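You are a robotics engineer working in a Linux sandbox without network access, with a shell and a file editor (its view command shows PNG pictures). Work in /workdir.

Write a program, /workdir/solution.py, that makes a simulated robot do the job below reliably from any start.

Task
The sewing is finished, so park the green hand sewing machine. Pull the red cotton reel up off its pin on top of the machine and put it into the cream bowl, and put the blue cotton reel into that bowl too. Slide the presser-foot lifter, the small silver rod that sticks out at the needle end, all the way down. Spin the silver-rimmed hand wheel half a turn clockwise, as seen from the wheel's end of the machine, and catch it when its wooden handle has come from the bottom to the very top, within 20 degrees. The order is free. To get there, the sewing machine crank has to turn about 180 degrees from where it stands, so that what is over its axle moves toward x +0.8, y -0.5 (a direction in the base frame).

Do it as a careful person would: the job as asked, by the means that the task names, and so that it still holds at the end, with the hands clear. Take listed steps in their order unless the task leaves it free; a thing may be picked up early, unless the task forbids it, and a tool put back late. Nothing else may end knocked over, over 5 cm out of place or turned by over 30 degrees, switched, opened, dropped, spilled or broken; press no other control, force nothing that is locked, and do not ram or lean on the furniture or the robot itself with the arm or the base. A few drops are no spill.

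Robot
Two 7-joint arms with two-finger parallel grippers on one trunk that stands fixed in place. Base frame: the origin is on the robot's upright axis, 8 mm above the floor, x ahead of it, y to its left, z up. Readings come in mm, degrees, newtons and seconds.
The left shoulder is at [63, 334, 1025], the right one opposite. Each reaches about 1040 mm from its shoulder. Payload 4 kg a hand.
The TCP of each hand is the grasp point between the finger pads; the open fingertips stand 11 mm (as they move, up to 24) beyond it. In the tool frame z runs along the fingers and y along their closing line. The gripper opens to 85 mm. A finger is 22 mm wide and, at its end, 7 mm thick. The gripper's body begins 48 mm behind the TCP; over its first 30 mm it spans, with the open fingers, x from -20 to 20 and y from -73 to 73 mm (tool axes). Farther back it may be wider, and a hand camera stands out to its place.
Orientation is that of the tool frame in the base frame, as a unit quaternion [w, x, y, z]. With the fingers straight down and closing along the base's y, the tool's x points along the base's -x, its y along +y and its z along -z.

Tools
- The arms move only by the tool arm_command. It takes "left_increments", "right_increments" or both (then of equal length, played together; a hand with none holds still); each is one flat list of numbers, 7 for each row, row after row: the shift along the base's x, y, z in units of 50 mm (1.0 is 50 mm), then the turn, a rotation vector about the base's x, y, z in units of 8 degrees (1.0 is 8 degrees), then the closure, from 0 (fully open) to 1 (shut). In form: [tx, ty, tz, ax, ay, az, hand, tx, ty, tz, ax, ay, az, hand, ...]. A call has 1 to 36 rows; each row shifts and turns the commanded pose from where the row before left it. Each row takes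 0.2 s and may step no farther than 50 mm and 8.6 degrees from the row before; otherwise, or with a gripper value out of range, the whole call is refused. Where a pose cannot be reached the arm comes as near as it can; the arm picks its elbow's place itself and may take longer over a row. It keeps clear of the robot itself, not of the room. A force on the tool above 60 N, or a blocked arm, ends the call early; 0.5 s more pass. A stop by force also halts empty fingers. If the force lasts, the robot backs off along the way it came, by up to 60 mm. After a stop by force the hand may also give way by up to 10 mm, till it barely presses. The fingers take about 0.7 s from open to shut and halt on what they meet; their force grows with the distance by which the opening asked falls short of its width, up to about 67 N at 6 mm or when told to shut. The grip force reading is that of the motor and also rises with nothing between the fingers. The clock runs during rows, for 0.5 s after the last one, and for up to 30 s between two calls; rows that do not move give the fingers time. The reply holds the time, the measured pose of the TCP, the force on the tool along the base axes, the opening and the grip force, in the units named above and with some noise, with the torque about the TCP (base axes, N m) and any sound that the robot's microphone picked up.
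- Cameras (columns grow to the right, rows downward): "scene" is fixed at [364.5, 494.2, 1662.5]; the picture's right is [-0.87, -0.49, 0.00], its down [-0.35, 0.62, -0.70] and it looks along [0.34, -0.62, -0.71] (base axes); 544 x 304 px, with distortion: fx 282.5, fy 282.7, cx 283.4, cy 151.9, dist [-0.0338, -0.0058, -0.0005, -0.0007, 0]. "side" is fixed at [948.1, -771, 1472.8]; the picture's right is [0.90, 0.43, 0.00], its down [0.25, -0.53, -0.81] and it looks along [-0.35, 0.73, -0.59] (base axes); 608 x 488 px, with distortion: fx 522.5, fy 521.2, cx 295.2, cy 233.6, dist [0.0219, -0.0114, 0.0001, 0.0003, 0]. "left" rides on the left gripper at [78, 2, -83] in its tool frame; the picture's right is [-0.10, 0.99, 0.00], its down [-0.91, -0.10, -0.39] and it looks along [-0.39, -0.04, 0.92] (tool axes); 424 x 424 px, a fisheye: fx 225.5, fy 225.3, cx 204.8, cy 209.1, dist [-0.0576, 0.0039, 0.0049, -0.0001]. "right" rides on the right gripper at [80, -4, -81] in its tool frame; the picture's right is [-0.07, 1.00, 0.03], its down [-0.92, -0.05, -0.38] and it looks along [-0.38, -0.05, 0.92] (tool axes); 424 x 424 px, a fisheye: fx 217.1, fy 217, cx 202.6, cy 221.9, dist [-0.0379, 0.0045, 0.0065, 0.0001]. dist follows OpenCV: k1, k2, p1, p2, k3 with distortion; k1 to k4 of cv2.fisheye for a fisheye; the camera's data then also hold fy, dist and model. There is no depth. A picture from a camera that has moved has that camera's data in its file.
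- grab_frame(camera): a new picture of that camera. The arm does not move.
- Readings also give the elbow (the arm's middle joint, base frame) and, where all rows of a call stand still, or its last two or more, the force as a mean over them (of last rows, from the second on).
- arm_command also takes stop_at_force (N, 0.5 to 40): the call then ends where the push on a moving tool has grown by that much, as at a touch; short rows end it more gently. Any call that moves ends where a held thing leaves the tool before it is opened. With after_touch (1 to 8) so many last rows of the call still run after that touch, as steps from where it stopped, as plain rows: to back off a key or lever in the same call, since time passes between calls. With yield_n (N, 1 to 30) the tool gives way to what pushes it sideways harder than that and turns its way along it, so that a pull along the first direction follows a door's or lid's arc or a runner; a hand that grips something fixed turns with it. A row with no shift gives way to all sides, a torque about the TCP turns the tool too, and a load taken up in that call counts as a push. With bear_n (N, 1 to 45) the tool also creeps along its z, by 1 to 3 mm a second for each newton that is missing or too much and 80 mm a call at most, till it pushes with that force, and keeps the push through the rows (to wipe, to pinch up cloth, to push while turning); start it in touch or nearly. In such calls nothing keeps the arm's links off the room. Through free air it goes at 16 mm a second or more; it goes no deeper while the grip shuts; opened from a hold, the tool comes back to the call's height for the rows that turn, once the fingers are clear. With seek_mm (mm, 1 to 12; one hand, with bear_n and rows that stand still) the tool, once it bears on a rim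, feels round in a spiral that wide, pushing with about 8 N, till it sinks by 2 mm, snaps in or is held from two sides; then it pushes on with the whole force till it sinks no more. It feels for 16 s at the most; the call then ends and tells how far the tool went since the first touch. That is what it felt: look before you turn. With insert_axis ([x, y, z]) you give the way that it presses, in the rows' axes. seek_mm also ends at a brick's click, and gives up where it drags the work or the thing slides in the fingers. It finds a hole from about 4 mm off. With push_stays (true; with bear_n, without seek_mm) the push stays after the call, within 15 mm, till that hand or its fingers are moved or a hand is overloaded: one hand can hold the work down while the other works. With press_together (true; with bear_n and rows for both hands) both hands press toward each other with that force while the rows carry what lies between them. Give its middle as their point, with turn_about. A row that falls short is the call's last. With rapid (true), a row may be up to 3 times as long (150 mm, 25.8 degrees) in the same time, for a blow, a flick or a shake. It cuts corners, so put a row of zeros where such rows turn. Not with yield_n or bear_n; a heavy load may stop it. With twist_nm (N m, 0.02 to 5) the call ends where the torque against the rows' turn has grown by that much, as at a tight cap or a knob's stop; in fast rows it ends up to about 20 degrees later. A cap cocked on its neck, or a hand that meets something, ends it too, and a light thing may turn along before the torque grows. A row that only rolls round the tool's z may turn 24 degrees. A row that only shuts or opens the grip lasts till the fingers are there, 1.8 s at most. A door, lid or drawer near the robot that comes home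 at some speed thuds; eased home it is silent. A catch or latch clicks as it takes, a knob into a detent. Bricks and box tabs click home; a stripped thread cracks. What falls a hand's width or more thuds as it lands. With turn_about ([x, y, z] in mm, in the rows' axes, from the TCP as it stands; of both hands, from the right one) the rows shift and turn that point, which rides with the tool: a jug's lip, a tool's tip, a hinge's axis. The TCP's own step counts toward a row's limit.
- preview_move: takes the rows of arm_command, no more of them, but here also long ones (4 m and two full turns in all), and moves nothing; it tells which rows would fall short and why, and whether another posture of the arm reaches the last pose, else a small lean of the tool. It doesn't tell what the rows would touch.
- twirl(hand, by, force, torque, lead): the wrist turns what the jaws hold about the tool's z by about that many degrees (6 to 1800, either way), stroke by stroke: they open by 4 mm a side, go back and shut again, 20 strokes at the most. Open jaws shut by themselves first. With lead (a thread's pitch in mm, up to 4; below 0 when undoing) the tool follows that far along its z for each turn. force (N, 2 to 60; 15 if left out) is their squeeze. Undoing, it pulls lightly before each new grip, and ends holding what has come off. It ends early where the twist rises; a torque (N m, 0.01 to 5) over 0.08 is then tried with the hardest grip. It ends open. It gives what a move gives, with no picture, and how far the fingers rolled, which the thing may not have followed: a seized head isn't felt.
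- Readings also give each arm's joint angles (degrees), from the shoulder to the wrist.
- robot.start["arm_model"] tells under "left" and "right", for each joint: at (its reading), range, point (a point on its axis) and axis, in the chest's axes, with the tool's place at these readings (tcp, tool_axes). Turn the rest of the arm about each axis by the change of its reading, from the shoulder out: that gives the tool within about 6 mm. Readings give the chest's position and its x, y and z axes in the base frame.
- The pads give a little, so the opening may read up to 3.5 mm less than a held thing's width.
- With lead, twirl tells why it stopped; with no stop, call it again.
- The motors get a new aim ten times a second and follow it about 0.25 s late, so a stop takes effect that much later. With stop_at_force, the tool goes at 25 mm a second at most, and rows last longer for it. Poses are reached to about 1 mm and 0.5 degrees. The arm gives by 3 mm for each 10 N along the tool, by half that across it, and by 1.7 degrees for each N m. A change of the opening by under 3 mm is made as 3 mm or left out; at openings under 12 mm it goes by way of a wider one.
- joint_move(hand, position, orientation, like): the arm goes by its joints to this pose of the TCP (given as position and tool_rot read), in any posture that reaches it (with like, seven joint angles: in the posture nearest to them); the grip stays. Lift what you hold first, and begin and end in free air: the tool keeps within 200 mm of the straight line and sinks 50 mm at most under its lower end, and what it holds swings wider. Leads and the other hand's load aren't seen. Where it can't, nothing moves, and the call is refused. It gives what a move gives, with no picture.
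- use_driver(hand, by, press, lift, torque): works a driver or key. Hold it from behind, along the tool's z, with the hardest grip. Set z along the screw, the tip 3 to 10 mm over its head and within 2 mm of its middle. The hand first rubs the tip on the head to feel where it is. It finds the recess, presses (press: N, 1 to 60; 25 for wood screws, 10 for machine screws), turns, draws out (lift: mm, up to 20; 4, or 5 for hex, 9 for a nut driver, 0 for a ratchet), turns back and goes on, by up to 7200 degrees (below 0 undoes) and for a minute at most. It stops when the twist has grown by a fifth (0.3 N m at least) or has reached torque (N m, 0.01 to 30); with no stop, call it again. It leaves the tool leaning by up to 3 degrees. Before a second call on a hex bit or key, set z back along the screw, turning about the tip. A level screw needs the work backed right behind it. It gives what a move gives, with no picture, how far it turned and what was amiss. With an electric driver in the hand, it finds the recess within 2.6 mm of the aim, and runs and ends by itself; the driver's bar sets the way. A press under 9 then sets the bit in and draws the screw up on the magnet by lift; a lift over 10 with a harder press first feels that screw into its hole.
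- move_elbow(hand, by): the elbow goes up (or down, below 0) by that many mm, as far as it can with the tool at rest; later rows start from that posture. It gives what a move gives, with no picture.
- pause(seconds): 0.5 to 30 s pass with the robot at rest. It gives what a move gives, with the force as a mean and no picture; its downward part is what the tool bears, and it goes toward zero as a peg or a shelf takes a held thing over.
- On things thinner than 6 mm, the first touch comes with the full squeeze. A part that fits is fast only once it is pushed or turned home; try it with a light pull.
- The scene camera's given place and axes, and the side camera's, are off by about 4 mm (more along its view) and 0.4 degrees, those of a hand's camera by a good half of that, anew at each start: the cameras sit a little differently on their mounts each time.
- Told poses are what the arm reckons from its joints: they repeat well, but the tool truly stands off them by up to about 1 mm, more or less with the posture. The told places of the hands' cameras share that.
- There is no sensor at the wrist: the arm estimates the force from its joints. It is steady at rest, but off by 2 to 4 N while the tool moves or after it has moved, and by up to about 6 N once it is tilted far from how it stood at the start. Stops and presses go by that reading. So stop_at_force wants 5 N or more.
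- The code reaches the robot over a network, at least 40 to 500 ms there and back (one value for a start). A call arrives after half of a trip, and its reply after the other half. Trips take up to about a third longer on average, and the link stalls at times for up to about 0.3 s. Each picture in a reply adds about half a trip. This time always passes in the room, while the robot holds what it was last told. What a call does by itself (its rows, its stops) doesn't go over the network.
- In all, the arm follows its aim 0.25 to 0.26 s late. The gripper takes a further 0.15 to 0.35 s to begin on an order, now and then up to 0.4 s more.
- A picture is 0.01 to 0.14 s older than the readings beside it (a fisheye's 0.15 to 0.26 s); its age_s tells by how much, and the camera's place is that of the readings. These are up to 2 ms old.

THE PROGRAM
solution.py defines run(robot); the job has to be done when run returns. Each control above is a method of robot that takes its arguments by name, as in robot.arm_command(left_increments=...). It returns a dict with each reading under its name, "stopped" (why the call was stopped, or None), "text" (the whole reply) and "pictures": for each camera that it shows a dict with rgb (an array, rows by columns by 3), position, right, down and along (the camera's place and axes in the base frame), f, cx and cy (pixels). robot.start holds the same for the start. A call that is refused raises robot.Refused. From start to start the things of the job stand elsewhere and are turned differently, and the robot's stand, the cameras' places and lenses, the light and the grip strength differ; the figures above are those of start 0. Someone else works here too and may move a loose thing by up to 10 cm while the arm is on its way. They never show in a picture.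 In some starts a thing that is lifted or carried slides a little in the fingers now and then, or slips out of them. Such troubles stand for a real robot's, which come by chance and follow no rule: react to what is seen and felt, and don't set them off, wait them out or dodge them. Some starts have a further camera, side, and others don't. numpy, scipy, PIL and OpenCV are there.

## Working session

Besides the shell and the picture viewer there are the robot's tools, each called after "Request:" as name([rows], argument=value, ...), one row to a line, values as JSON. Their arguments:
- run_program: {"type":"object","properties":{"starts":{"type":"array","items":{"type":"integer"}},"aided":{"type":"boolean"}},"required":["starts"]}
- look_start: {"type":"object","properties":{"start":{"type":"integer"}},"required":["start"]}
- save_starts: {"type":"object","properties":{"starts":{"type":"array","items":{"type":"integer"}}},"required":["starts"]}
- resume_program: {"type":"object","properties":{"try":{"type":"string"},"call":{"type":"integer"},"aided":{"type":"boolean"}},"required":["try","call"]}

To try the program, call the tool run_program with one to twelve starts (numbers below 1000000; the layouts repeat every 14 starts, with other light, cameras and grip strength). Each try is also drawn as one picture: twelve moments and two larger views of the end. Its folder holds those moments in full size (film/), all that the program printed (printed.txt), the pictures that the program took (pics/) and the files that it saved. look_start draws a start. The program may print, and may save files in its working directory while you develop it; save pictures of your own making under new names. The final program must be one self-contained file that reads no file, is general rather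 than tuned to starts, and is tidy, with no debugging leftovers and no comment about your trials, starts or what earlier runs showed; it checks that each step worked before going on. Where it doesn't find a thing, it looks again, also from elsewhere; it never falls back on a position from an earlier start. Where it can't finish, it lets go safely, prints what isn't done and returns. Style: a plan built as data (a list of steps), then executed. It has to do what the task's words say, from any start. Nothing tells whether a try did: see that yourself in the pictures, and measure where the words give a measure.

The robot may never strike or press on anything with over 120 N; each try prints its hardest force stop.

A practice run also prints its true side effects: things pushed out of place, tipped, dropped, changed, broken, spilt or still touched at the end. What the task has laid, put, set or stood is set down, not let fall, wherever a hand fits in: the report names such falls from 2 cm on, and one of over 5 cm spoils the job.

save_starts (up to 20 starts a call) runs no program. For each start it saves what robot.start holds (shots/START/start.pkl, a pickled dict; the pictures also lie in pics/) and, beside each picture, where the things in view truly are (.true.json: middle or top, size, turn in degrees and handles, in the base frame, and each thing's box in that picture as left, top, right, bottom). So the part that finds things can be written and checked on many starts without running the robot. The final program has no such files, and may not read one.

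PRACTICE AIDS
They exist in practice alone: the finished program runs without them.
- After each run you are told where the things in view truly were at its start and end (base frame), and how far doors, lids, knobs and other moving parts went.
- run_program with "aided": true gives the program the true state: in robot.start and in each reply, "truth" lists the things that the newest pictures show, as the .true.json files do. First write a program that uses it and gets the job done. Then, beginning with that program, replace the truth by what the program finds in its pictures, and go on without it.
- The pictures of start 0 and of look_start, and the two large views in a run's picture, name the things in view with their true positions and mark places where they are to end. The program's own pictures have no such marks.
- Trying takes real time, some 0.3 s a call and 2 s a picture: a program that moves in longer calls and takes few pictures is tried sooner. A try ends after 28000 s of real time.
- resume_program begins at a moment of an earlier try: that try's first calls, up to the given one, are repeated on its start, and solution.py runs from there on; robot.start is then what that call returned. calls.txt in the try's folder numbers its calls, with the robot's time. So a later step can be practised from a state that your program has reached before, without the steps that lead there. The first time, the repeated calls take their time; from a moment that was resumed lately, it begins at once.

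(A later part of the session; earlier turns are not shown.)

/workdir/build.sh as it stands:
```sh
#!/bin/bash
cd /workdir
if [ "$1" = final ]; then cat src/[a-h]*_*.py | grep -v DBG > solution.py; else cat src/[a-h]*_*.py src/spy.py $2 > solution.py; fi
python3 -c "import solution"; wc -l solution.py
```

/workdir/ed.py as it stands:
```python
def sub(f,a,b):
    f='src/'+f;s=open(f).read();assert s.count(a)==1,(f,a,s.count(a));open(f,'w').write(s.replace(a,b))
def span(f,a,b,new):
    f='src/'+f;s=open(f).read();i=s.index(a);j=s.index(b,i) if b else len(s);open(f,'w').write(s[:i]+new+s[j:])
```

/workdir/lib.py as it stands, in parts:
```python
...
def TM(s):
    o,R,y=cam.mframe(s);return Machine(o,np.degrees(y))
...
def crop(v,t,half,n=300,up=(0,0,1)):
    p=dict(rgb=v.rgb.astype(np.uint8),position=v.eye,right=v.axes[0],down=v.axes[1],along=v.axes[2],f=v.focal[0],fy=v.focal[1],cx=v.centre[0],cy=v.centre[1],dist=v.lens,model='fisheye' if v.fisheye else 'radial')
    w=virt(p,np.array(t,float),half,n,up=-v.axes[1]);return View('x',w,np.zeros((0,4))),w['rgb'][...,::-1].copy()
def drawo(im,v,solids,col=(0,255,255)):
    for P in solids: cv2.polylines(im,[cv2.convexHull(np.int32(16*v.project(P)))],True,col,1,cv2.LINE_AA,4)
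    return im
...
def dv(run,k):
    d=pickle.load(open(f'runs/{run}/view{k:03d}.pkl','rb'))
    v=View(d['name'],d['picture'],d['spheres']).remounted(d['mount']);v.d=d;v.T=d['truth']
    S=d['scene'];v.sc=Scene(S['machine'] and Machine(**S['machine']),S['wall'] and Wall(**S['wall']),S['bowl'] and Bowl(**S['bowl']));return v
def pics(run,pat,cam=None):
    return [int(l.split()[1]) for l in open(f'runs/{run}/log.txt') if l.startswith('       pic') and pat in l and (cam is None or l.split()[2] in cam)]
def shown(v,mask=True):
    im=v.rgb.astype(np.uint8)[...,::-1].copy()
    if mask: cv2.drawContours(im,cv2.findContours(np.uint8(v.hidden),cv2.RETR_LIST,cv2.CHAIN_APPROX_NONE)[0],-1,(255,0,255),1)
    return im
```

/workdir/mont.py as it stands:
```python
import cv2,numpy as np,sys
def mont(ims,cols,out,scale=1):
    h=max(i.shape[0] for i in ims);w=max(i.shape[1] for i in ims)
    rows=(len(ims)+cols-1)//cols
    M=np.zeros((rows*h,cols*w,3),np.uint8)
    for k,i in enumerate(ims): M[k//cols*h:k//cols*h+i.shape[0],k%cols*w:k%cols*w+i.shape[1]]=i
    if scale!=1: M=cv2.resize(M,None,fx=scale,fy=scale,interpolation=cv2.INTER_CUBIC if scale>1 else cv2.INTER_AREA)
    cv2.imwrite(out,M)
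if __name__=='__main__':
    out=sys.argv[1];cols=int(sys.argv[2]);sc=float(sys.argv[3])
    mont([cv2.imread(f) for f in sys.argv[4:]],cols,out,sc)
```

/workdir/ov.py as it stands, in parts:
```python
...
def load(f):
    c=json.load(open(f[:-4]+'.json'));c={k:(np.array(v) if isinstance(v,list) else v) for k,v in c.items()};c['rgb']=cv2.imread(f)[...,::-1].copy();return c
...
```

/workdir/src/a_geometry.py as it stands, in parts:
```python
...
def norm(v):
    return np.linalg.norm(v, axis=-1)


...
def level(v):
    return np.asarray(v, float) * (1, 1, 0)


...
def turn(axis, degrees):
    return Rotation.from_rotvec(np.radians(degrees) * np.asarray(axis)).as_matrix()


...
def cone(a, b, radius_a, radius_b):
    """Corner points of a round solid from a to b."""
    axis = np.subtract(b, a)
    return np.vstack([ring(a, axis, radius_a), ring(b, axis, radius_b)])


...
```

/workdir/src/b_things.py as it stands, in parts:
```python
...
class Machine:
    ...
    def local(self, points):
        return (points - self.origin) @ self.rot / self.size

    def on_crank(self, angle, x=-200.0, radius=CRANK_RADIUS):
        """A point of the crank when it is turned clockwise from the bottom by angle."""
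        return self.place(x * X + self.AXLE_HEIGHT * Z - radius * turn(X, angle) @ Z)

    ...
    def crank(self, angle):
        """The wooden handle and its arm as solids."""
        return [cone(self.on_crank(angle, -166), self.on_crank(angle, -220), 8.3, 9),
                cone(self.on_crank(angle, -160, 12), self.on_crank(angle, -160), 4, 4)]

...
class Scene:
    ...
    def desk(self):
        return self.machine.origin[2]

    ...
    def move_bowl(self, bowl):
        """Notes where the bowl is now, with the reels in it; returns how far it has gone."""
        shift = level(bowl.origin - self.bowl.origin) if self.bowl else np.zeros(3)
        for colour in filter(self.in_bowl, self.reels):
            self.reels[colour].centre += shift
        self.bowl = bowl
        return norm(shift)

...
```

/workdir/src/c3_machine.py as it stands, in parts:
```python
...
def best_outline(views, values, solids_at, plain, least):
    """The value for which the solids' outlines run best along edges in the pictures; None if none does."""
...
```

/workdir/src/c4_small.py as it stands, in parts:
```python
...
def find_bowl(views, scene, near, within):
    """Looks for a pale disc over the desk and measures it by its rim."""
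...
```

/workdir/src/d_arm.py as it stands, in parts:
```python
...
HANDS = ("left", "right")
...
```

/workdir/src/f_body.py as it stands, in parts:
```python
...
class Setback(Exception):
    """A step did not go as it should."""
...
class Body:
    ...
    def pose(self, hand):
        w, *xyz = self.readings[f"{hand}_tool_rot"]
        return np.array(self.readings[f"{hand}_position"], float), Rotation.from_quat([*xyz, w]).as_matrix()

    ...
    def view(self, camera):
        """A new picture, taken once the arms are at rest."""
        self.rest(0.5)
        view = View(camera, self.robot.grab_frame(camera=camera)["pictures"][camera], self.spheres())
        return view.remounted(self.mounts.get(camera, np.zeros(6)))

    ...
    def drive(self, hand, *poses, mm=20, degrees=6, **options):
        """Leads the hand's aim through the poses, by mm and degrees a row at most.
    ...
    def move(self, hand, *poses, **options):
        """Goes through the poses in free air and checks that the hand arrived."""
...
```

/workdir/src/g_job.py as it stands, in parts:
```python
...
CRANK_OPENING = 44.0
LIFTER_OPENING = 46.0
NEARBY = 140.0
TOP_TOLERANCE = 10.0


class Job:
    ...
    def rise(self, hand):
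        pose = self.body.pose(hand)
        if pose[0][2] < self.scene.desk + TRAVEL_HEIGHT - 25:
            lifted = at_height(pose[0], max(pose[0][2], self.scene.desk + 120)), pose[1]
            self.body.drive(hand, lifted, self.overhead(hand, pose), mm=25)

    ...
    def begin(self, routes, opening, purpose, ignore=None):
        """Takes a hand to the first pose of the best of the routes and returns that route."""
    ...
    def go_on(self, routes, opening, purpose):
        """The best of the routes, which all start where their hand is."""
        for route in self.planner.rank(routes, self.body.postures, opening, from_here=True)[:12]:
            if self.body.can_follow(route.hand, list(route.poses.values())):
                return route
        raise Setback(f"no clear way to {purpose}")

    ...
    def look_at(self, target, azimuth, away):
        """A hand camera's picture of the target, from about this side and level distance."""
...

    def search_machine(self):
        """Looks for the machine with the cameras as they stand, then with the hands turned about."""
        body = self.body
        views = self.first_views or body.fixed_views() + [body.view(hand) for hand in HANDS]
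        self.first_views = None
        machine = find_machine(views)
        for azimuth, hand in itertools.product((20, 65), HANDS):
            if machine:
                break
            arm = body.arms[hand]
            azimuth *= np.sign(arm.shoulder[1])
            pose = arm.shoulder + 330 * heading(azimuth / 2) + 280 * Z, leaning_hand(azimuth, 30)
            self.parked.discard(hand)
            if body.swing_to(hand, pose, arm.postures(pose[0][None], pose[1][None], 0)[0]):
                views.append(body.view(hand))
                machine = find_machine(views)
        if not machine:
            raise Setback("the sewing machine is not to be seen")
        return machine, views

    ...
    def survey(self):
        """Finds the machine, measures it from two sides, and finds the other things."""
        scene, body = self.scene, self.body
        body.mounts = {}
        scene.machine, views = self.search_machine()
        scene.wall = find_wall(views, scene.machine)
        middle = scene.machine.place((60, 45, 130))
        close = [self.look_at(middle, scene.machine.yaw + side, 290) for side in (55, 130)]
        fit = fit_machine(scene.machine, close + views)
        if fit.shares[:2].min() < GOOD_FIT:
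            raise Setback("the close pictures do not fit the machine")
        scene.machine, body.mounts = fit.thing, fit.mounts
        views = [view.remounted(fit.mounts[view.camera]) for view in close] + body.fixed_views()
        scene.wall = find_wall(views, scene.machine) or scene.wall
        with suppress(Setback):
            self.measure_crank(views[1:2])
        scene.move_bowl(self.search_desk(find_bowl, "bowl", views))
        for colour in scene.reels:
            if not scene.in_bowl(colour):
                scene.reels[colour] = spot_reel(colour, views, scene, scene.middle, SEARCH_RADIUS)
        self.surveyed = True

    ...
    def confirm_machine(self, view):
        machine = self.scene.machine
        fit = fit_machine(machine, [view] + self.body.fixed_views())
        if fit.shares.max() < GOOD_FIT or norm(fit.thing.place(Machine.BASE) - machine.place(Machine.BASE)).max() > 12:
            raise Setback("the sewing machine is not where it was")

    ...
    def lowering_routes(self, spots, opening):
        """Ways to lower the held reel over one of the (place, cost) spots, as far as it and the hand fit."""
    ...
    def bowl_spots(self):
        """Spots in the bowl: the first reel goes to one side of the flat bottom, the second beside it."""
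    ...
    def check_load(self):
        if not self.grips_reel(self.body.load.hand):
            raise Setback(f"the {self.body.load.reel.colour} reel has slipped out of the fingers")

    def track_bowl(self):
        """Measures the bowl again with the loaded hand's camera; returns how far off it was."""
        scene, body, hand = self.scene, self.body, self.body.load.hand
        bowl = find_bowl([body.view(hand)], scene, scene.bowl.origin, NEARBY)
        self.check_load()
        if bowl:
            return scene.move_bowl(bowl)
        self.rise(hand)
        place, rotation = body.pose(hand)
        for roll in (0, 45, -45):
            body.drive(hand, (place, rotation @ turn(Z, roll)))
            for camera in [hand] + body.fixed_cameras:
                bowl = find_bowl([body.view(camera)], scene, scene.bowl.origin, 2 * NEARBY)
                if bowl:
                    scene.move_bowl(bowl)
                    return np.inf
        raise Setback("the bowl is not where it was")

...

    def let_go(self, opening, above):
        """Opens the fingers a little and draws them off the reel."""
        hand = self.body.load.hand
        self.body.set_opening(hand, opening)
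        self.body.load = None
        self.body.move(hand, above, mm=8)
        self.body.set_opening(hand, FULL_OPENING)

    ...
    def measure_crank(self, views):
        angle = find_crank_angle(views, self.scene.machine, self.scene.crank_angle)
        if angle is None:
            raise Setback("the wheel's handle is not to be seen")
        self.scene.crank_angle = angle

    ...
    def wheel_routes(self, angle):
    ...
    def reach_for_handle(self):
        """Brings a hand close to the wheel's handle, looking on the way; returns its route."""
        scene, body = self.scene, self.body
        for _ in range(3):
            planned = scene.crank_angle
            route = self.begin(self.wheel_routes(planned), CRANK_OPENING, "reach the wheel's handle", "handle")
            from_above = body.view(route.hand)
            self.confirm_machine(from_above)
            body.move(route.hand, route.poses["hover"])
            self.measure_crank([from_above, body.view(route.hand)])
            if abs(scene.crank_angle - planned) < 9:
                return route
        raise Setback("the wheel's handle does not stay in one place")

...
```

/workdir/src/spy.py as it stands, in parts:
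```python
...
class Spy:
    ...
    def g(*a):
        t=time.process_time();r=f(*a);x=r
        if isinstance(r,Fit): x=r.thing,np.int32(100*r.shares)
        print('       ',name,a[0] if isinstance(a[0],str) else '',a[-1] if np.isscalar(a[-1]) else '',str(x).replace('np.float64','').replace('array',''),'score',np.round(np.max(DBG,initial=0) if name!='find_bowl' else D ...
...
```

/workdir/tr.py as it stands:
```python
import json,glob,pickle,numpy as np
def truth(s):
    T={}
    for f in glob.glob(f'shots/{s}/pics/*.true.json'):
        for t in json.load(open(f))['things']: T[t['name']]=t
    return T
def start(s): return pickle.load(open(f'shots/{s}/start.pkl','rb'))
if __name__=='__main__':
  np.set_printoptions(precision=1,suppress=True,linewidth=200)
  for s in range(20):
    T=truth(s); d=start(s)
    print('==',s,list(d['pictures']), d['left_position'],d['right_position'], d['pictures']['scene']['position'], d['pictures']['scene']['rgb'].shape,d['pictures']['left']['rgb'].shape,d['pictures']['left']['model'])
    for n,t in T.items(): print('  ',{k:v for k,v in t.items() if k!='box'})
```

View /workdir/runs/009_start4/film.png

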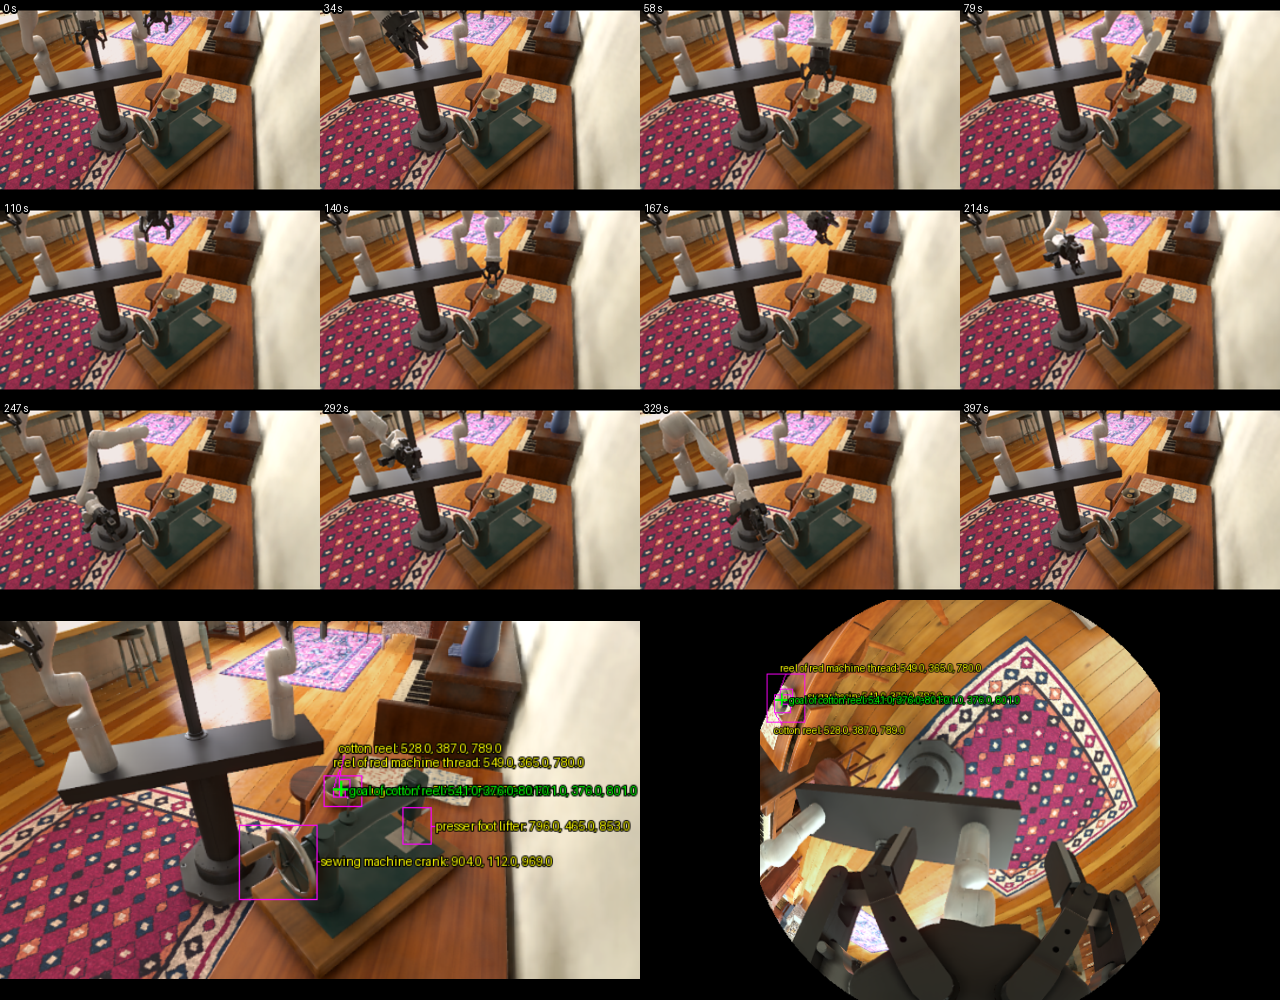

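```bash
cd /workdir && cat > t9.py <<'EOF'
from lib import *
import lib,sys
ims=[cv2.resize(shown(dv('009_start7',8)),(280,280))]
for s in (4,7,8,11,13,6):
    r=f'009_start{s}'
    for k in pics(r,"reach_for_handle']",HANDS):
        v=dv(r,k);m=v.sc.machine;a=best_outline([v],np.arange(-30,30,2),m.crank,.11,0);print(s,k,a,np.int32(100*lib.DBG[1::2]),np.int32(m.local(v.eye)),TM(s).local(m.on_crank(0)))
        if s in(4,7,13): w,im=crop(v,m.on_crank(0,-180,30),90,280);drawo(im,w,m.crank(0));cv2.putText(im,f'{s}/{k}',(5,20),0,.6,(0,255,255),2);ims.append(im)
mont(ims,4,'v/a.png')
EOF
python t9.py
```

```text
4 22 -12.0 [32 46 56 58 58 57 54 53 49 48 46 41 39 38 38] [-189  258  406] [-197.9   -1.6  145.4]
4 25 6.0 [58 63 66 76 80 79 78 85 93 95 81 51 32 33 31] [-258  171  133] [-197.9   -1.6  145.4]
4 26 -30.0 [36 36 36 34 29 26 22 20 21 22 20 15 15 14 12] [-212  237  405] [-197.9   -1.6  145.4]
4 29 6.0 [56 58 59 61 64 75 81 89 94 91 74 53 44 40 35] [-282  150  132] [-197.9   -1.6  145.4]
4 38 -4.0 [15 18 21 25 32 51 60 56 52 41 33 28 24 25 25] [-268  283  410] [-197.4   -1.2  144.1]
4 41 4.0 [55 59 66 74 75 75 79 89 95 91 79 61 32 26 24] [-255  173  137] [-197.4   -1.2  144.1]
7 132 -4.0 [15 22 27 28 19 31 59 52 47 43 42 40 41 43 42] [-275  270  404] [-200.9    2.1  144.7]
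7 135 10.0 [58 61 66 69 66 63 67 79 89 95 92 72 52 48 44] [-276  160  132] [-200.9    2.1  144.7]
8 22 4.0 [17 20 27 35 39 43 44 62 82 75 60 44 39 36 34] [-211  245  416] [-201.2    0.8  148. ]
8 25 8.0 [26 26 25 24 27 51 73 77 89 93 80 49 33 33 33] [-279  159  161] [-201.2    0.8  148. ]
11 24 2.0 [24 32 38 38 41 47 53 72 80 60 46 43 38 30 27] [-217  252  423] [-199.4   -0.4  146.9]
11 27 6.0 [25 27 28 32 38 53 73 83 86 84 73 56 34 31 27] [-282  163  168] [-199.4   -0.4  146.9]
13 22 2.0 [17 23 38 51 51 51 54 70 71 61 50 42 39 38 36] [-249  209  440] [-198.3    1.1  147.7]
13 25 8.0 [21 23 25 28 32 39 48 66 81 86 82 79 73 71 71] [-283  160  200] [-198.3    1.1  147.7]
6 22 4.0 [13  7  8 13 24 29 29 46 68 61 42 37 39 39 34] [-349   88  428] [-201.3    1.1  145.8]
6 25 6.0 [13 22 25 26 30 34 39 71 87 81 74 66 53 46 43] [-349   88  199] [-201.3    1.1  145.8]
```

View /workdir/v/a.png

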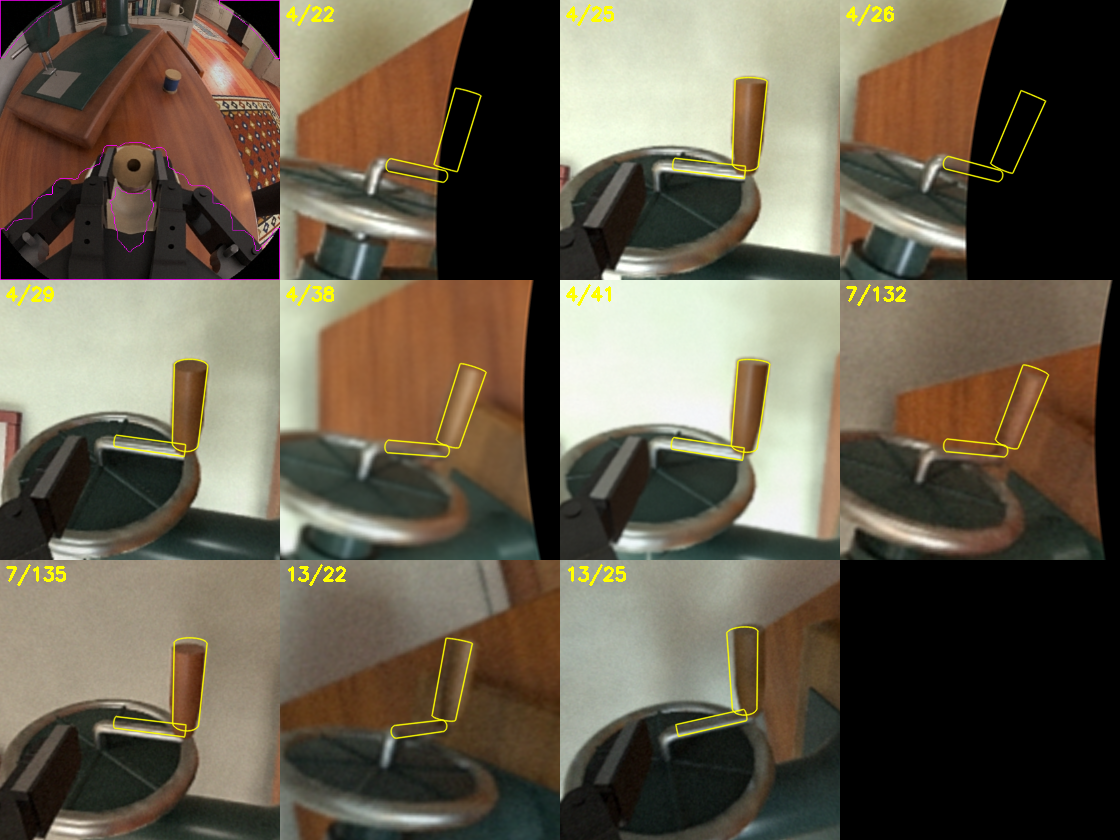

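```bash
cd /workdir && cat > t10.py <<'EOF'
from lib import *
import lib,t6
D=[(v,m,a,'hover' if k==21 else 'out') for r,k,v,m,a,e in t6.data if r[2]=='7' and k>2]
fin={4:176.9,7:176.5,8:180.7,11:182.5,13:179.5,6:178.8}
for s in fin:
    r=f'009_start{s}'
    v=dv(r,pics(r,"reach_for_handle']",HANDS)[-1]);D.append((v,v.sc.machine,0,'hover'))
    v=dv(r,pics(r,"crank_up']",HANDS)[-1]);D.append((v,v.sc.machine,fin[s],'out'))
    v=dv(r,pics(r,"'turn_wheel', 'look_at']",HANDS)[-1]);D.append((v,v.sc.machine,fin[s],'far'))
for xa,x0,x1,r0,r1 in [(-160,-166,-220,8.3,9),(-158,-164,-218,8.3,9),(-158,-163,-219,8.3,9.5),(-157,-162,-218,8,9.5),(-157,-162,-217,8.3,9),(-158,-161,-218,8.5,9.3)]:
    res={}
    for v,m,a,kind in D:
        f=lambda c:[cone(m.on_crank(c,x0),m.on_crank(c,x1),r0,r1),cone(m.on_crank(c,xa,12),m.on_crank(c,xa),4,4)]
        res.setdefault(kind,[]).append((best_outline([v],a+np.arange(-20,20,2),f,.11,0)-a,100*lib.DBG.max()))
    print(xa,x0,x1,r0,r1,*['%s %.1f±%.1f sc %d min %d |'%(k,*[g(np.array(x)[:,i]) for g,i in((np.mean,0),(np.std,0),(np.mean,1),(np.min,1))]) for k,x in res.items()])
EOF
python t10.py
```

```text
-160 -166 -220 8.3 9 hover 6.0±2.9 sc 91 min 86 | out -2.0±2.0 sc 79 min 68 | far 0.7±1.9 sc 81 min 74 |
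-158 -164 -218 8.3 9 hover 4.2±3.1 sc 90 min 83 | out -1.3±1.9 sc 82 min 68 | far 1.7±1.4 sc 81 min 75 |
-158 -163 -219 8.3 9.5 hover 4.0±2.9 sc 90 min 82 | out -1.3±2.1 sc 83 min 69 | far 1.0±1.5 sc 82 min 74 |
-157 -162 -218 8 9.5 hover 3.0±2.5 sc 90 min 80 | out -1.2±1.7 sc 83 min 69 | far 0.0±1.2 sc 81 min 72 |
-157 -162 -217 8.3 9 hover 2.8±2.5 sc 89 min 80 | out -0.8±2.1 sc 82 min 66 | far 0.7±1.9 sc 80 min 74 |
-158 -161 -218 8.5 9.3 hover 2.2±3.5 sc 88 min 79 | out -1.2±1.7 sc 83 min 68 | far 1.0±1.0 sc 82 min 74 |
```

```bash
cd /workdir && python - <<'EOF'
from ed import *
sub('b_things.py','''cone(self.on_crank(angle, -166), self.on_crank(angle, -220), 8.3, 9),
                cone(self.on_crank(angle, -160, 12), self.on_crank(angle, -160), 4, 4)]''','''cone(self.on_crank(angle, -162), self.on_crank(angle, -218), 8, 9.5),
                cone(self.on_crank(angle, -157, 12), self.on_crank(angle, -157), 4, 4)]''')
span('g_job.py','    def track_bowl','    def let_go','''    def track_bowl(self, camera, within):
        """Measures the bowl again; returns how far off it was, or None if this camera does not show it."""
        bowl = find_bowl([self.body.view(camera)], self.scene, self.scene.bowl.origin, within)
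        self.check_load()
        return self.scene.move_bowl(bowl) if bowl else None

    def search_bowl(self):
        """Like track_bowl, but from higher up and with every camera; the reel stays over the desk."""
        body, hand = self.body, self.body.load.hand
        self.rise(hand)
        place, rotation = body.pose(hand)
        for roll in (0, 45, -45):
            body.drive(hand, (place, rotation @ turn(Z, roll)))
            for camera in [hand] + body.fixed_cameras:
                off = self.track_bowl(camera, 2 * NEARBY)
                if off is not None:
                    return off
        raise Setback("the bowl is not where it was")

    def lower_into_bowl(self, opening):
        """Carries the reel to the bowl, looks at the bowl twice on the way down, and lowers the reel in.

        A reel that has slid down in the fingers touches early; later rounds allow more for that.
        """
        body, hand, just_found = self.body, self.body.load.hand, False
        for allowance in (22, 28, 34, 40):
            planned = self.scene.bowl.origin
            poses = self.go_on(self.lowering_routes(self.bowl_spots(), opening), opening, "reach into the bowl").poses
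            body.move(hand, poses["up"], poses["across"], poses["hover"])
            if self.track_bowl(hand, NEARBY) is None and not just_found:
                self.search_bowl()
                just_found = True
                continue
            shift = level(self.scene.bowl.origin - planned)
            if norm(shift) > 10:
                continue
            poses = {name: (place + shift, rotation) for name, (place, rotation) in poses.items()}
            body.move(hand, poses["above"], mm=5, stop_at_force=10)
            if (self.track_bowl(hand, NEARBY) or 0) < 5:
                body.drive(hand, poses["down"], mm=2.5, stop_at_force=6)
                if norm(body.pose(hand)[0] - poses["down"][0]) < allowance:
                    return poses
            body.move(hand, poses["above"], poses["hover"], mm=12)
        raise Setback("the reel does not go into the bowl")

''')
sub('g_job.py','''        """Like track_bowl, but from higher up and with every camera; the reel stays over the desk."""''','''        """Looks for the bowl from higher up and with every camera; the reel stays over the desk."""''')
sub('g_job.py','''            for camera in [hand] + body.fixed_cameras:
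                off = self.track_bowl(camera, 2 * NEARBY)
                if off is not None:
                    return off
''','''            if any(self.track_bowl(camera, 2 * NEARBY) is not None for camera in [hand] + body.fixed_cameras):
                return
''')
sub('g_job.py','''    def search_machine(self):''','''    def overview(self, side):
        """A picture of the whole machine; side is the angle from its needle end."""
        machine = self.scene.machine
        return self.look_at(machine.place((60, 45, 130)), machine.yaw + side, 290)

    def search_machine(self):''')
sub('g_job.py','''        middle = scene.machine.place((60, 45, 130))
        close = [self.look_at(middle, scene.machine.yaw + side, 290) for side in (55, 130)]
''','''        close = [self.overview(NEEDLE_SIDE), self.overview(WHEEL_SIDE)]
''')
sub('g_job.py','NEARBY = 140.0\n','NEARBY = 140.0\nNEEDLE_SIDE, WHEEL_SIDE = 55.0, 130.0\n')
span('g_job.py','''        scene, body = self.scene, self.body
        for _ in range(3):
            planned = scene.crank_angle''','            if abs(scene.crank_angle - planned)','''        scene, body = self.scene, self.body
        overview = self.overview(WHEEL_SIDE)
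        self.confirm_machine(overview)
        for _ in range(3):
            planned = scene.crank_angle
            route = self.begin(self.wheel_routes(planned), CRANK_OPENING, "reach the wheel's handle", "handle")
            body.move(route.hand, route.poses["hover"])
            self.measure_crank([overview, body.view(route.hand)])
''')
EOF
./build.sh dev; cat > fault.py <<'EOF'


_state=dict(n=0,done=set())
def FAULT(spy,name,kw):
    job=spy.job;load=job and job.body.load
    if name!='arm_command' or not load or load.reel.colour in _state['done']: return
    if 'lower_into_bowl' not in [f.name for f in traceback.extract_stack()]: return
    key=load.hand+'_increments';rows=np.reshape(kw[key],(-1,7))
    rng=np.random.default_rng(int(abs(spy.start['left_position'][0]*10+spy.start['right_position'][1]*1000))+len(_state['done']))
    _state['done'].add(load.reel.colour)
    n=max(1,int(len(rows)*rng.uniform(.1,.75)))
    rows=np.vstack([rows[:n],[[0]*6+[1]]*2,[[0]*6+[.5]]*4])[:36]
    spy.r.arm_command(**{key:rows.ravel().tolist()})
    rep=dict(spy.r.arm_command(**{key:[0]*6+[1]}));rep['stopped']='FAULT the held thing left the tool'
    print('FAULT drop',load.reel.colour,'at',job.scene.machine.local(np.array(rep[load.hand+'_position'])))
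    return rep
EOF
./build.sh dev; sed -n '/set_down\|pic 120 /,+12p' runs/009_start7/log.txt | head -0; grep -n -A12 "does not go into" runs/009_start7/log.txt | tail -13 | cut -c1-150
```

```text
1745 solution.py
1745 solution.py
385:put the red reel into the bowl: the reel does not go into the bowl
386-  860.4 arm l [375.7 216.5 205.2] F [ 3.9 -5.  -0.7] w 28.8 q [-27  40  22  96 -70  81 136]
387-  863.6 arm l [377.1 216.1 413.4] F [ 4.2 -2.6 -1.6] w 28.8 q [-26  26  24  76 -64  96 107]
388-  870.2 arm l [197.  180.2  90.5] F [ 4.7 -3.7  0.9] w 28.8 q [-12  55  14  88 -79  69 139]
389-  876.7 arm l [205.3 179.7  28. ] F [ 3.1 -4.   1.7] w 28.8 q [-14  62  13  87 -82  68 145]
390-  878.4 arm l [205.5 179.9  28. ] F [ 3.2 -3.9  1.5] w 39.6 q [-14  62  13  87 -82  68 145]
391-  881.1 arm l [197.6 178.3  91.9] F [ 3.6 -2.9 -0.2] w 39.6 q [-12  55  14  88 -79  70 138]
392-  882.5 arm l [195.6 181.1  89.2] F [ 3.4 -4.9  0.1] w 39.6 q [-12  55  14  88 -78  69 138]
393-  884.4 arm l [195.5 181.1  89.4] F [ 3.3 -4.9  0.1] w 85.1 q [-12  55  14  88 -78  69 138]
394-       pic 113 scene ['survey', 'search_machine', 'fixed_views']
395-       pic 114 side ['survey', 'search_machine', 'fixed_views']
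396-       pic 115 left ['attempt', 'survey', 'search_machine']
397-       pic 116 right ['attempt', 'survey', 'search_machine']
```

Request:
run_program(starts=[7,14,15,16,17,19,23,24,26], aided=true)

```text
start 7: the program ran to its end; ended at 601 s after 263 calls; force stops 0; side effects: none; picture: runs/010_start7/film.png
truly, at the start (base frame, mm): reel of red machine thread middle [904.0, 154.0, 1010.0], turned -129.0 degrees; sugar basin middle [605.0, 402.0, 782.0], turned -43.0 degrees; cotton reel middle [681.0, 190.0, 777.0], turned 60.0 degrees; presser foot lifter middle [842.0, 374.0, 878.0], slid to 0.2 (shut 0.0, open 27.0); sewing machine crank middle [949.0, 21.0, 955.0], turned to 0.0 degrees (shut 0.0, open 360.0)
truly, at the end (base frame, mm): reel of red machine thread middle [880.0, 174.0, 816.0], turned -124.0 degrees; sugar basin middle [606.0, 402.0, 782.0], turned -43.0 degrees; cotton reel middle [616.0, 407.0, 781.0], turned 80.0 degrees; presser foot lifter middle [842.0, 374.0, 851.0], slid to 27.0 (shut 0.0, open 27.0); sewing machine crank middle [949.0, 21.0, 968.0], turned to 177.5 degrees (shut 0.0, open 360.0)
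truly, parts that move: presser foot lifter slides from 0 (shut) to 27 (open) mm: 0.2 at the start, 0.2 to 27 on the way, 27 at the end; sewing machine crank turns from 0 (shut) to 360 (open) degrees: 0 at the start, -0.1 to 177.5 on the way, 177.5 at the end; needle bar slides from 0 (shut) to 30 (open) mm: 2 at the start, 2 to 27.8 on the way, 27.6 at the end; sewing table scrap drawer slides from 0 (shut) to 352 (open) mm: 69.6 at the start, 69.6 to 69.6 on the way, 69.6 at the end; sewing table button drawer slides from 0 (shut) to 352 (open) mm: 0 at the start, 0 to 0 on the way, 0 at the end; sewing table thread drawer slides from 0 (shut) to 352 (open) mm: 0 at the start, 0 to 0 on the way, 0 at the end
STOP 74 stopped in row 9 (left hand): the held thing left the tool; the commanded pose is now the measured one heard: thud
put the red reel into the bowl: stopped in row 9 (left hand): the held thing left the tool; the commanded pose is now the measured one
put the red reel into the bowl: no clear way to reach the red reel
put the red reel into the bowl: no clear way to reach the red reel
put the red reel into the bowl: no clear way to reach the red reel
put the red reel into the bowl: no clear way to reach the red reel
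put the red reel into the bowl: no clear way to reach the red reel
STOP 381 stopped in row 22 (left hand): the force on the tool changed by as much as was asked; the commanded pose now lies on the row's line, as far along as th
Not done: put the red reel into the bowl
cpu 60

start 14: the program ran to its end; ended at 313 s after 143 calls; force stops 0; side effects: none; picture: runs/010_start14/film.png
truly, at the start (base frame, mm): reel of red machine thread middle [772.0, -255.0, 1005.0], turned -30.0 degrees; sugar basin middle [658.0, 193.0, 777.0], turned -152.0 degrees; cotton reel middle [640.0, -54.0, 772.0], turned -18.0 degrees; presser foot lifter middle [906.0, -71.0, 873.0], slid to 0.2 (shut 0.0, open 27.0); sewing machine crank middle [696.0, -374.0, 950.0], turned to 0.0 degrees (shut 0.0, open 360.0)
truly, at the end (base frame, mm): reel of red machine thread middle [668.0, 202.0, 775.0], turned 24.0 degrees; sugar basin middle [656.0, 191.0, 777.0], turned -150.0 degrees; cotton reel middle [644.0, 183.0, 780.0], turned -9.0 degrees; presser foot lifter middle [906.0, -71.0, 846.0], slid to 27.0 (shut 0.0, open 27.0); sewing machine crank middle [695.0, -373.0, 963.0], turned to 179.6 degrees (shut 0.0, open 360.0)
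truly, parts that move: presser foot lifter slides from 0 (shut) to 27 (open) mm: 0.2 at the start, -0 to 27 on the way, 27 at the end; sewing machine crank turns from 0 (shut) to 360 (open) degrees: 0 at the start, 0 to 179.8 on the way, 179.6 at the end; needle bar slides from 0 (shut) to 30 (open) mm: 2 at the start, 2 to 27.7 on the way, 27.7 at the end; sewing table scrap drawer slides from 0 (shut) to 352 (open) mm: 52.6 at the start, 52.6 to 52.6 on the way, 52.6 at the end; sewing table thread drawer slides from 0 (shut) to 352 (open) mm: 54.8 at the start, 54.8 to 54.8 on the way, 54.8 at the end; sewing table button drawer slides from 0 (shut) to 352 (open) mm: 0 at the start, 0 to 0 on the way, 0 at the end
The sewing machine is parked.
cpu 30

start 15: the program ran to its end; ended at 262 s after 131 calls; force stops 0; side effects: none; picture: runs/010_start15/film.png
truly, at the start (base frame, mm): reel of red machine thread middle [688.0, -375.0, 1012.0], turned -3.0 degrees; sugar basin middle [571.0, 73.0, 784.0], turned 175.0 degrees; cotton reel middle [573.0, -163.0, 779.0], turned 8.0 degrees; presser foot lifter middle [830.0, -198.0, 880.0], slid to 0.2 (shut 0.0, open 27.0); sewing machine crank middle [605.0, -490.0, 957.0], turned to 0.0 degrees (shut 0.0, open 360.0)
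truly, at the end (base frame, mm): reel of red machine thread middle [584.0, 75.0, 781.0], turned 4.0 degrees; sugar basin middle [570.0, 73.0, 784.0], turned 175.0 degrees; cotton reel middle [553.0, 72.0, 790.0], turned -5.0 degrees; presser foot lifter middle [830.0, -198.0, 853.0], slid to 27.0 (shut 0.0, open 27.0); sewing machine crank middle [605.0, -490.0, 969.0], turned to 179.3 degrees (shut 0.0, open 360.0)
truly, parts that move: presser foot lifter slides from 0 (shut) to 27 (open) mm: 0.2 at the start, 0.2 to 27 on the way, 27 at the end; sewing machine crank turns from 0 (shut) to 360 (open) degrees: 0 at the start, -0.5 to 179.3 on the way, 179.3 at the end; needle bar slides from 0 (shut) to 30 (open) mm: 2 at the start, 2 to 27.7 on the way, 27.7 at the end; sewing table scrap drawer slides from 0 (shut) to 352 (open) mm: 0 at the start, 0 to 0 on the way, 0 at the end
The sewing machine is parked.
cpu 23

start 16: the program ran to its end; ended at 310 s after 153 calls; force stops 0; side effects: none; picture: runs/010_start16/film.png
truly, at the start (base frame, mm): reel of red machine thread middle [886.0, 340.0, 1007.0], turned -61.0 degrees; sugar basin middle [568.0, 484.0, 779.0], turned 57.0 degrees; cotton reel middle [656.0, 376.0, 774.0], turned 40.0 degrees; presser foot lifter middle [827.0, 560.0, 875.0], slid to 0.2 (shut 0.0, open 27.0); sewing machine crank middle [931.0, 206.0, 952.0], turned to 0.0 degrees (shut 0.0, open 360.0)
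truly, at the end (base frame, mm): reel of red machine thread middle [572.0, 474.0, 775.0], turned -89.0 degrees; sugar basin middle [564.0, 486.0, 779.0], turned 58.0 degrees; cotton reel middle [553.0, 499.0, 783.0], turned -9.0 degrees; presser foot lifter middle [827.0, 560.0, 848.0], slid to 27.0 (shut 0.0, open 27.0); sewing machine crank middle [930.0, 206.0, 964.0], turned to 177.6 degrees (shut 0.0, open 360.0)
truly, parts that move: presser foot lifter slides from 0 (shut) to 27 (open) mm: 0.2 at the start, -0 to 27 on the way, 27 at the end; sewing machine crank turns from 0 (shut) to 360 (open) degrees: 0 at the start, 0 to 177.6 on the way, 177.6 at the end; needle bar slides from 0 (shut) to 30 (open) mm: 2 at the start, 2 to 27.8 on the way, 27.6 at the end; sewing table button drawer slides from 0 (shut) to 352 (open) mm: 0 at the start, 0 to 0 on the way, 0 at the end; sewing table scrap drawer slides from 0 (shut) to 352 (open) mm: 0 at the start, 0 to 0 on the way, 0 at the end; sewing table thread drawer slides from 0 (shut) to 352 (open) mm: 0 at the start, 0 to 0 on the way, 0 at the end
The sewing machine is parked.
cpu 23

start 17: the program ran to its end; ended at 324 s after 140 calls; force stops 0; side effects: none; picture: runs/010_start17/film.png
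truly, at the start (base frame, mm): reel of red machine thread middle [656.0, 666.0, 1007.0], turned -6.0 degrees; sugar basin middle [241.0, 588.0, 778.0], turned 135.0 degrees; cotton reel middle [446.0, 554.0, 774.0], turned 84.0 degrees; presser foot lifter middle [477.0, 808.0, 874.0], slid to 0.2 (shut 0.0, open 27.0); sewing machine crank middle [771.0, 585.0, 951.0], turned to 0.0 degrees (shut 0.0, open 360.0)
truly, at the end (base frame, mm): reel of red machine thread middle [244.0, 579.0, 775.0], turned -9.0 degrees; sugar basin middle [241.0, 592.0, 778.0], turned 134.0 degrees; cotton reel middle [240.0, 608.0, 783.0], turned 158.0 degrees; presser foot lifter middle [477.0, 808.0, 847.0], slid to 27.0 (shut 0.0, open 27.0); sewing machine crank middle [772.0, 586.0, 964.0], turned to 179.6 degrees (shut 0.0, open 360.0)
truly, parts that move: presser foot lifter slides from 0 (shut) to 27 (open) mm: 0.2 at the start, -0 to 27 on the way, 27 at the end; sewing machine crank turns from 0 (shut) to 360 (open) degrees: 0 at the start, 0 to 179.6 on the way, 179.6 at the end; needle bar slides from 0 (shut) to 30 (open) mm: 2 at the start, 2 to 27.7 on the way, 27.7 at the end; sewing table scrap drawer slides from 0 (shut) to 352 (open) mm: 0 at the start, 0 to 0 on the way, 0 at the end; sewing table thread drawer slides from 0 (shut) to 352 (open) mm: 0 at the start, 0 to 0 on the way, 0 at the end; sewing table button drawer slides from 0 (shut) to 352 (open) mm: 0 at the start, 0 to 0 on the way, 0 at the end
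The sewing machine is parked.
cpu 26

start 19: the program ran to its end; ended at 280 s after 131 calls; force stops 0; side effects: none; picture: runs/010_start19/film.png
truly, at the start (base frame, mm): reel of red machine thread middle [735.0, -638.0, 1019.0], turned 89.0 degrees; sugar basin middle [794.0, -150.0, 790.0], turned 28.0 degrees; cotton reel middle [539.0, -387.0, 786.0], turned 13.0 degrees; presser foot lifter middle [869.0, -454.0, 887.0], slid to 0.2 (shut 0.0, open 27.0); sewing machine crank middle [659.0, -757.0, 963.0], turned to 0.0 degrees (shut 0.0, open 360.0)
truly, at the end (base frame, mm): reel of red machine thread middle [805.0, -150.0, 787.0], turned 105.0 degrees; sugar basin middle [791.0, -148.0, 790.0], turned 27.0 degrees; cotton reel middle [775.0, -146.0, 795.0], turned -25.0 degrees; presser foot lifter middle [869.0, -454.0, 860.0], slid to 27.0 (shut 0.0, open 27.0); sewing machine crank middle [659.0, -757.0, 976.0], turned to 179.9 degrees (shut 0.0, open 360.0)
truly, parts that move: presser foot lifter slides from 0 (shut) to 27 (open) mm: 0.2 at the start, -0 to 27 on the way, 27 at the end; sewing machine crank turns from 0 (shut) to 360 (open) degrees: 0 at the start, -0.1 to 179.9 on the way, 179.9 at the end; needle bar slides from 0 (shut) to 30 (open) mm: 2 at the start, 2 to 27.7 on the way, 27.7 at the end; sewing table scrap drawer slides from 0 (shut) to 352 (open) mm: 0 at the start, 0 to 0 on the way, 0 at the end; sewing table button drawer slides from 0 (shut) to 352 (open) mm: 48.3 at the start, 48.3 to 48.3 on the way, 48.3 at the end; sewing table thread drawer slides from 0 (shut) to 352 (open) mm: 0 at the start, 0 to 0 on the way, 0 at the end
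The sewing machine is parked.
cpu 23

start 23: the program ran to its end; ended at 292 s after 140 calls; force stops 0; side effects: cotton reel was let fall 4 cm into its place; picture: runs/010_start23/film.png
truly, at the start (base frame, mm): reel of red machine thread middle [824.0, -81.0, 1012.0], turned -49.0 degrees; sugar basin middle [708.0, 253.0, 784.0], turned 18.0 degrees; cotton reel middle [698.0, 118.0, 779.0], turned -1.0 degrees; presser foot lifter middle [949.0, 110.0, 880.0], slid to 0.2 (shut 0.0, open 27.0); sewing machine crank middle [754.0, -203.0, 957.0], turned to 0.0 degrees (shut 0.0, open 360.0)
truly, at the end (base frame, mm): reel of red machine thread middle [720.0, 256.0, 780.0], turned -26.0 degrees; sugar basin middle [708.0, 253.0, 784.0], turned 18.0 degrees; cotton reel middle [733.0, 166.0, 773.0], turned 146.0 degrees; presser foot lifter middle [949.0, 110.0, 853.0], slid to 27.0 (shut 0.0, open 27.0); sewing machine crank middle [754.0, -203.0, 969.0], turned to 179.4 degrees (shut 0.0, open 360.0)
truly, parts that move: presser foot lifter slides from 0 (shut) to 27 (open) mm: 0.2 at the start, -0 to 27 on the way, 27 at the end; sewing machine crank turns from 0 (shut) to 360 (open) degrees: 0 at the start, -0.2 to 179.4 on the way, 179.4 at the end; needle bar slides from 0 (shut) to 30 (open) mm: 2 at the start, 2 to 27.7 on the way, 27.7 at the end; sewing table button drawer slides from 0 (shut) to 352 (open) mm: 57.4 at the start, 57.4 to 57.4 on the way, 57.4 at the end; sewing table scrap drawer slides from 0 (shut) to 352 (open) mm: 0 at the start, 0 to 0 on the way, 0 at the end; sewing table thread drawer slides from 0 (shut) to 352 (open) mm: 0 at the start, 0 to 0 on the way, 0 at the end
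STOP 116 stopped in row 14 (right hand): the held thing left the tool; the commanded pose is now the measured one
put the blue reel into the bowl: stopped in row 14 (right hand): the held thing left the tool; the commanded pose is now the measured one
The sewing machine is parked.
cpu 26

start 24: the program ran to its end; ended at 266 s after 130 calls; force stops 0; side effects: none; picture: runs/010_start24/film.png
truly, at the start (base frame, mm): reel of red machine thread middle [283.0, -767.0, 1017.0], turned 13.0 degrees; sugar basin middle [531.0, -397.0, 788.0], turned -110.0 degrees; cotton reel middle [310.0, -463.0, 784.0], turned -60.0 degrees; presser foot lifter middle [507.0, -729.0, 884.0], slid to 0.2 (shut 0.0, open 27.0); sewing machine crank middle [146.0, -799.0, 961.0], turned to 0.0 degrees (shut 0.0, open 360.0)
truly, at the end (base frame, mm): reel of red machine thread middle [542.0, -404.0, 785.0], turned 30.0 degrees; sugar basin middle [531.0, -397.0, 788.0], turned -110.0 degrees; cotton reel middle [517.0, -387.0, 794.0], turned -70.0 degrees; presser foot lifter middle [507.0, -729.0, 858.0], slid to 27.0 (shut 0.0, open 27.0); sewing machine crank middle [145.0, -798.0, 974.0], turned to 178.7 degrees (shut 0.0, open 360.0)
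truly, parts that move: presser foot lifter slides from 0 (shut) to 27 (open) mm: 0.2 at the start, 0.2 to 27 on the way, 27 at the end; sewing machine crank turns from 0 (shut) to 360 (open) degrees: 0 at the start, 0 to 178.7 on the way, 178.7 at the end; needle bar slides from 0 (shut) to 30 (open) mm: 2 at the start, 2 to 27.7 on the way, 27.7 at the end; sewing table scrap drawer slides from 0 (shut) to 352 (open) mm: 0 at the start, 0 to 0 on the way, 0 at the end; sewing table button drawer slides from 0 (shut) to 352 (open) mm: 0 at the start, 0 to 0 on the way, 0 at the end; sewing table thread drawer slides from 0 (shut) to 352 (open) mm: 32.2 at the start, 32.2 to 32.2 on the way, 32.2 at the end
The sewing machine is parked.
cpu 23

start 26: the program ran to its end; ended at 313 s after 133 calls; force stops 0; side effects: none; picture: runs/010_start26/film.png
truly, at the start (base frame, mm): reel of red machine thread middle [608.0, 436.0, 1018.0], turned 89.0 degrees; sugar basin middle [232.0, 611.0, 789.0], turned 26.0 degrees; cotton reel middle [392.0, 490.0, 785.0], turned 24.0 degrees; presser foot lifter middle [567.0, 660.0, 885.0], slid to 0.2 (shut 0.0, open 27.0); sewing machine crank middle [641.0, 299.0, 962.0], turned to 0.0 degrees (shut 0.0, open 360.0)
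truly, at the end (base frame, mm): reel of red machine thread middle [247.0, 606.0, 788.0], turned 89.0 degrees; sugar basin middle [230.0, 610.0, 789.0], turned 27.0 degrees; cotton reel middle [217.0, 612.0, 791.0], turned -42.0 degrees; presser foot lifter middle [567.0, 660.0, 858.0], slid to 27.0 (shut 0.0, open 27.0); sewing machine crank middle [641.0, 299.0, 975.0], turned to 180.6 degrees (shut 0.0, open 360.0)
truly, parts that move: presser foot lifter slides from 0 (shut) to 27 (open) mm: 0.2 at the start, 0.2 to 27 on the way, 27 at the end; sewing machine crank turns from 0 (shut) to 360 (open) degrees: 0 at the start, 0 to 180.6 on the way, 180.6 at the end; needle bar slides from 0 (shut) to 30 (open) mm: 2 at the start, 2 to 27.7 on the way, 27.7 at the end; sewing table scrap drawer slides from 0 (shut) to 352 (open) mm: 0 at the start, 0 to 0 on the way, 0 at the end; sewing table button drawer slides from 0 (shut) to 352 (open) mm: 0 at the start, 0 to 0 on the way, 0 at the end; sewing table thread drawer slides from 0 (shut) to 352 (open) mm: 32.8 at the start, 32.8 to 32.8 on the way, 32.8 at the end
The sewing machine is parked.
cpu 24
```

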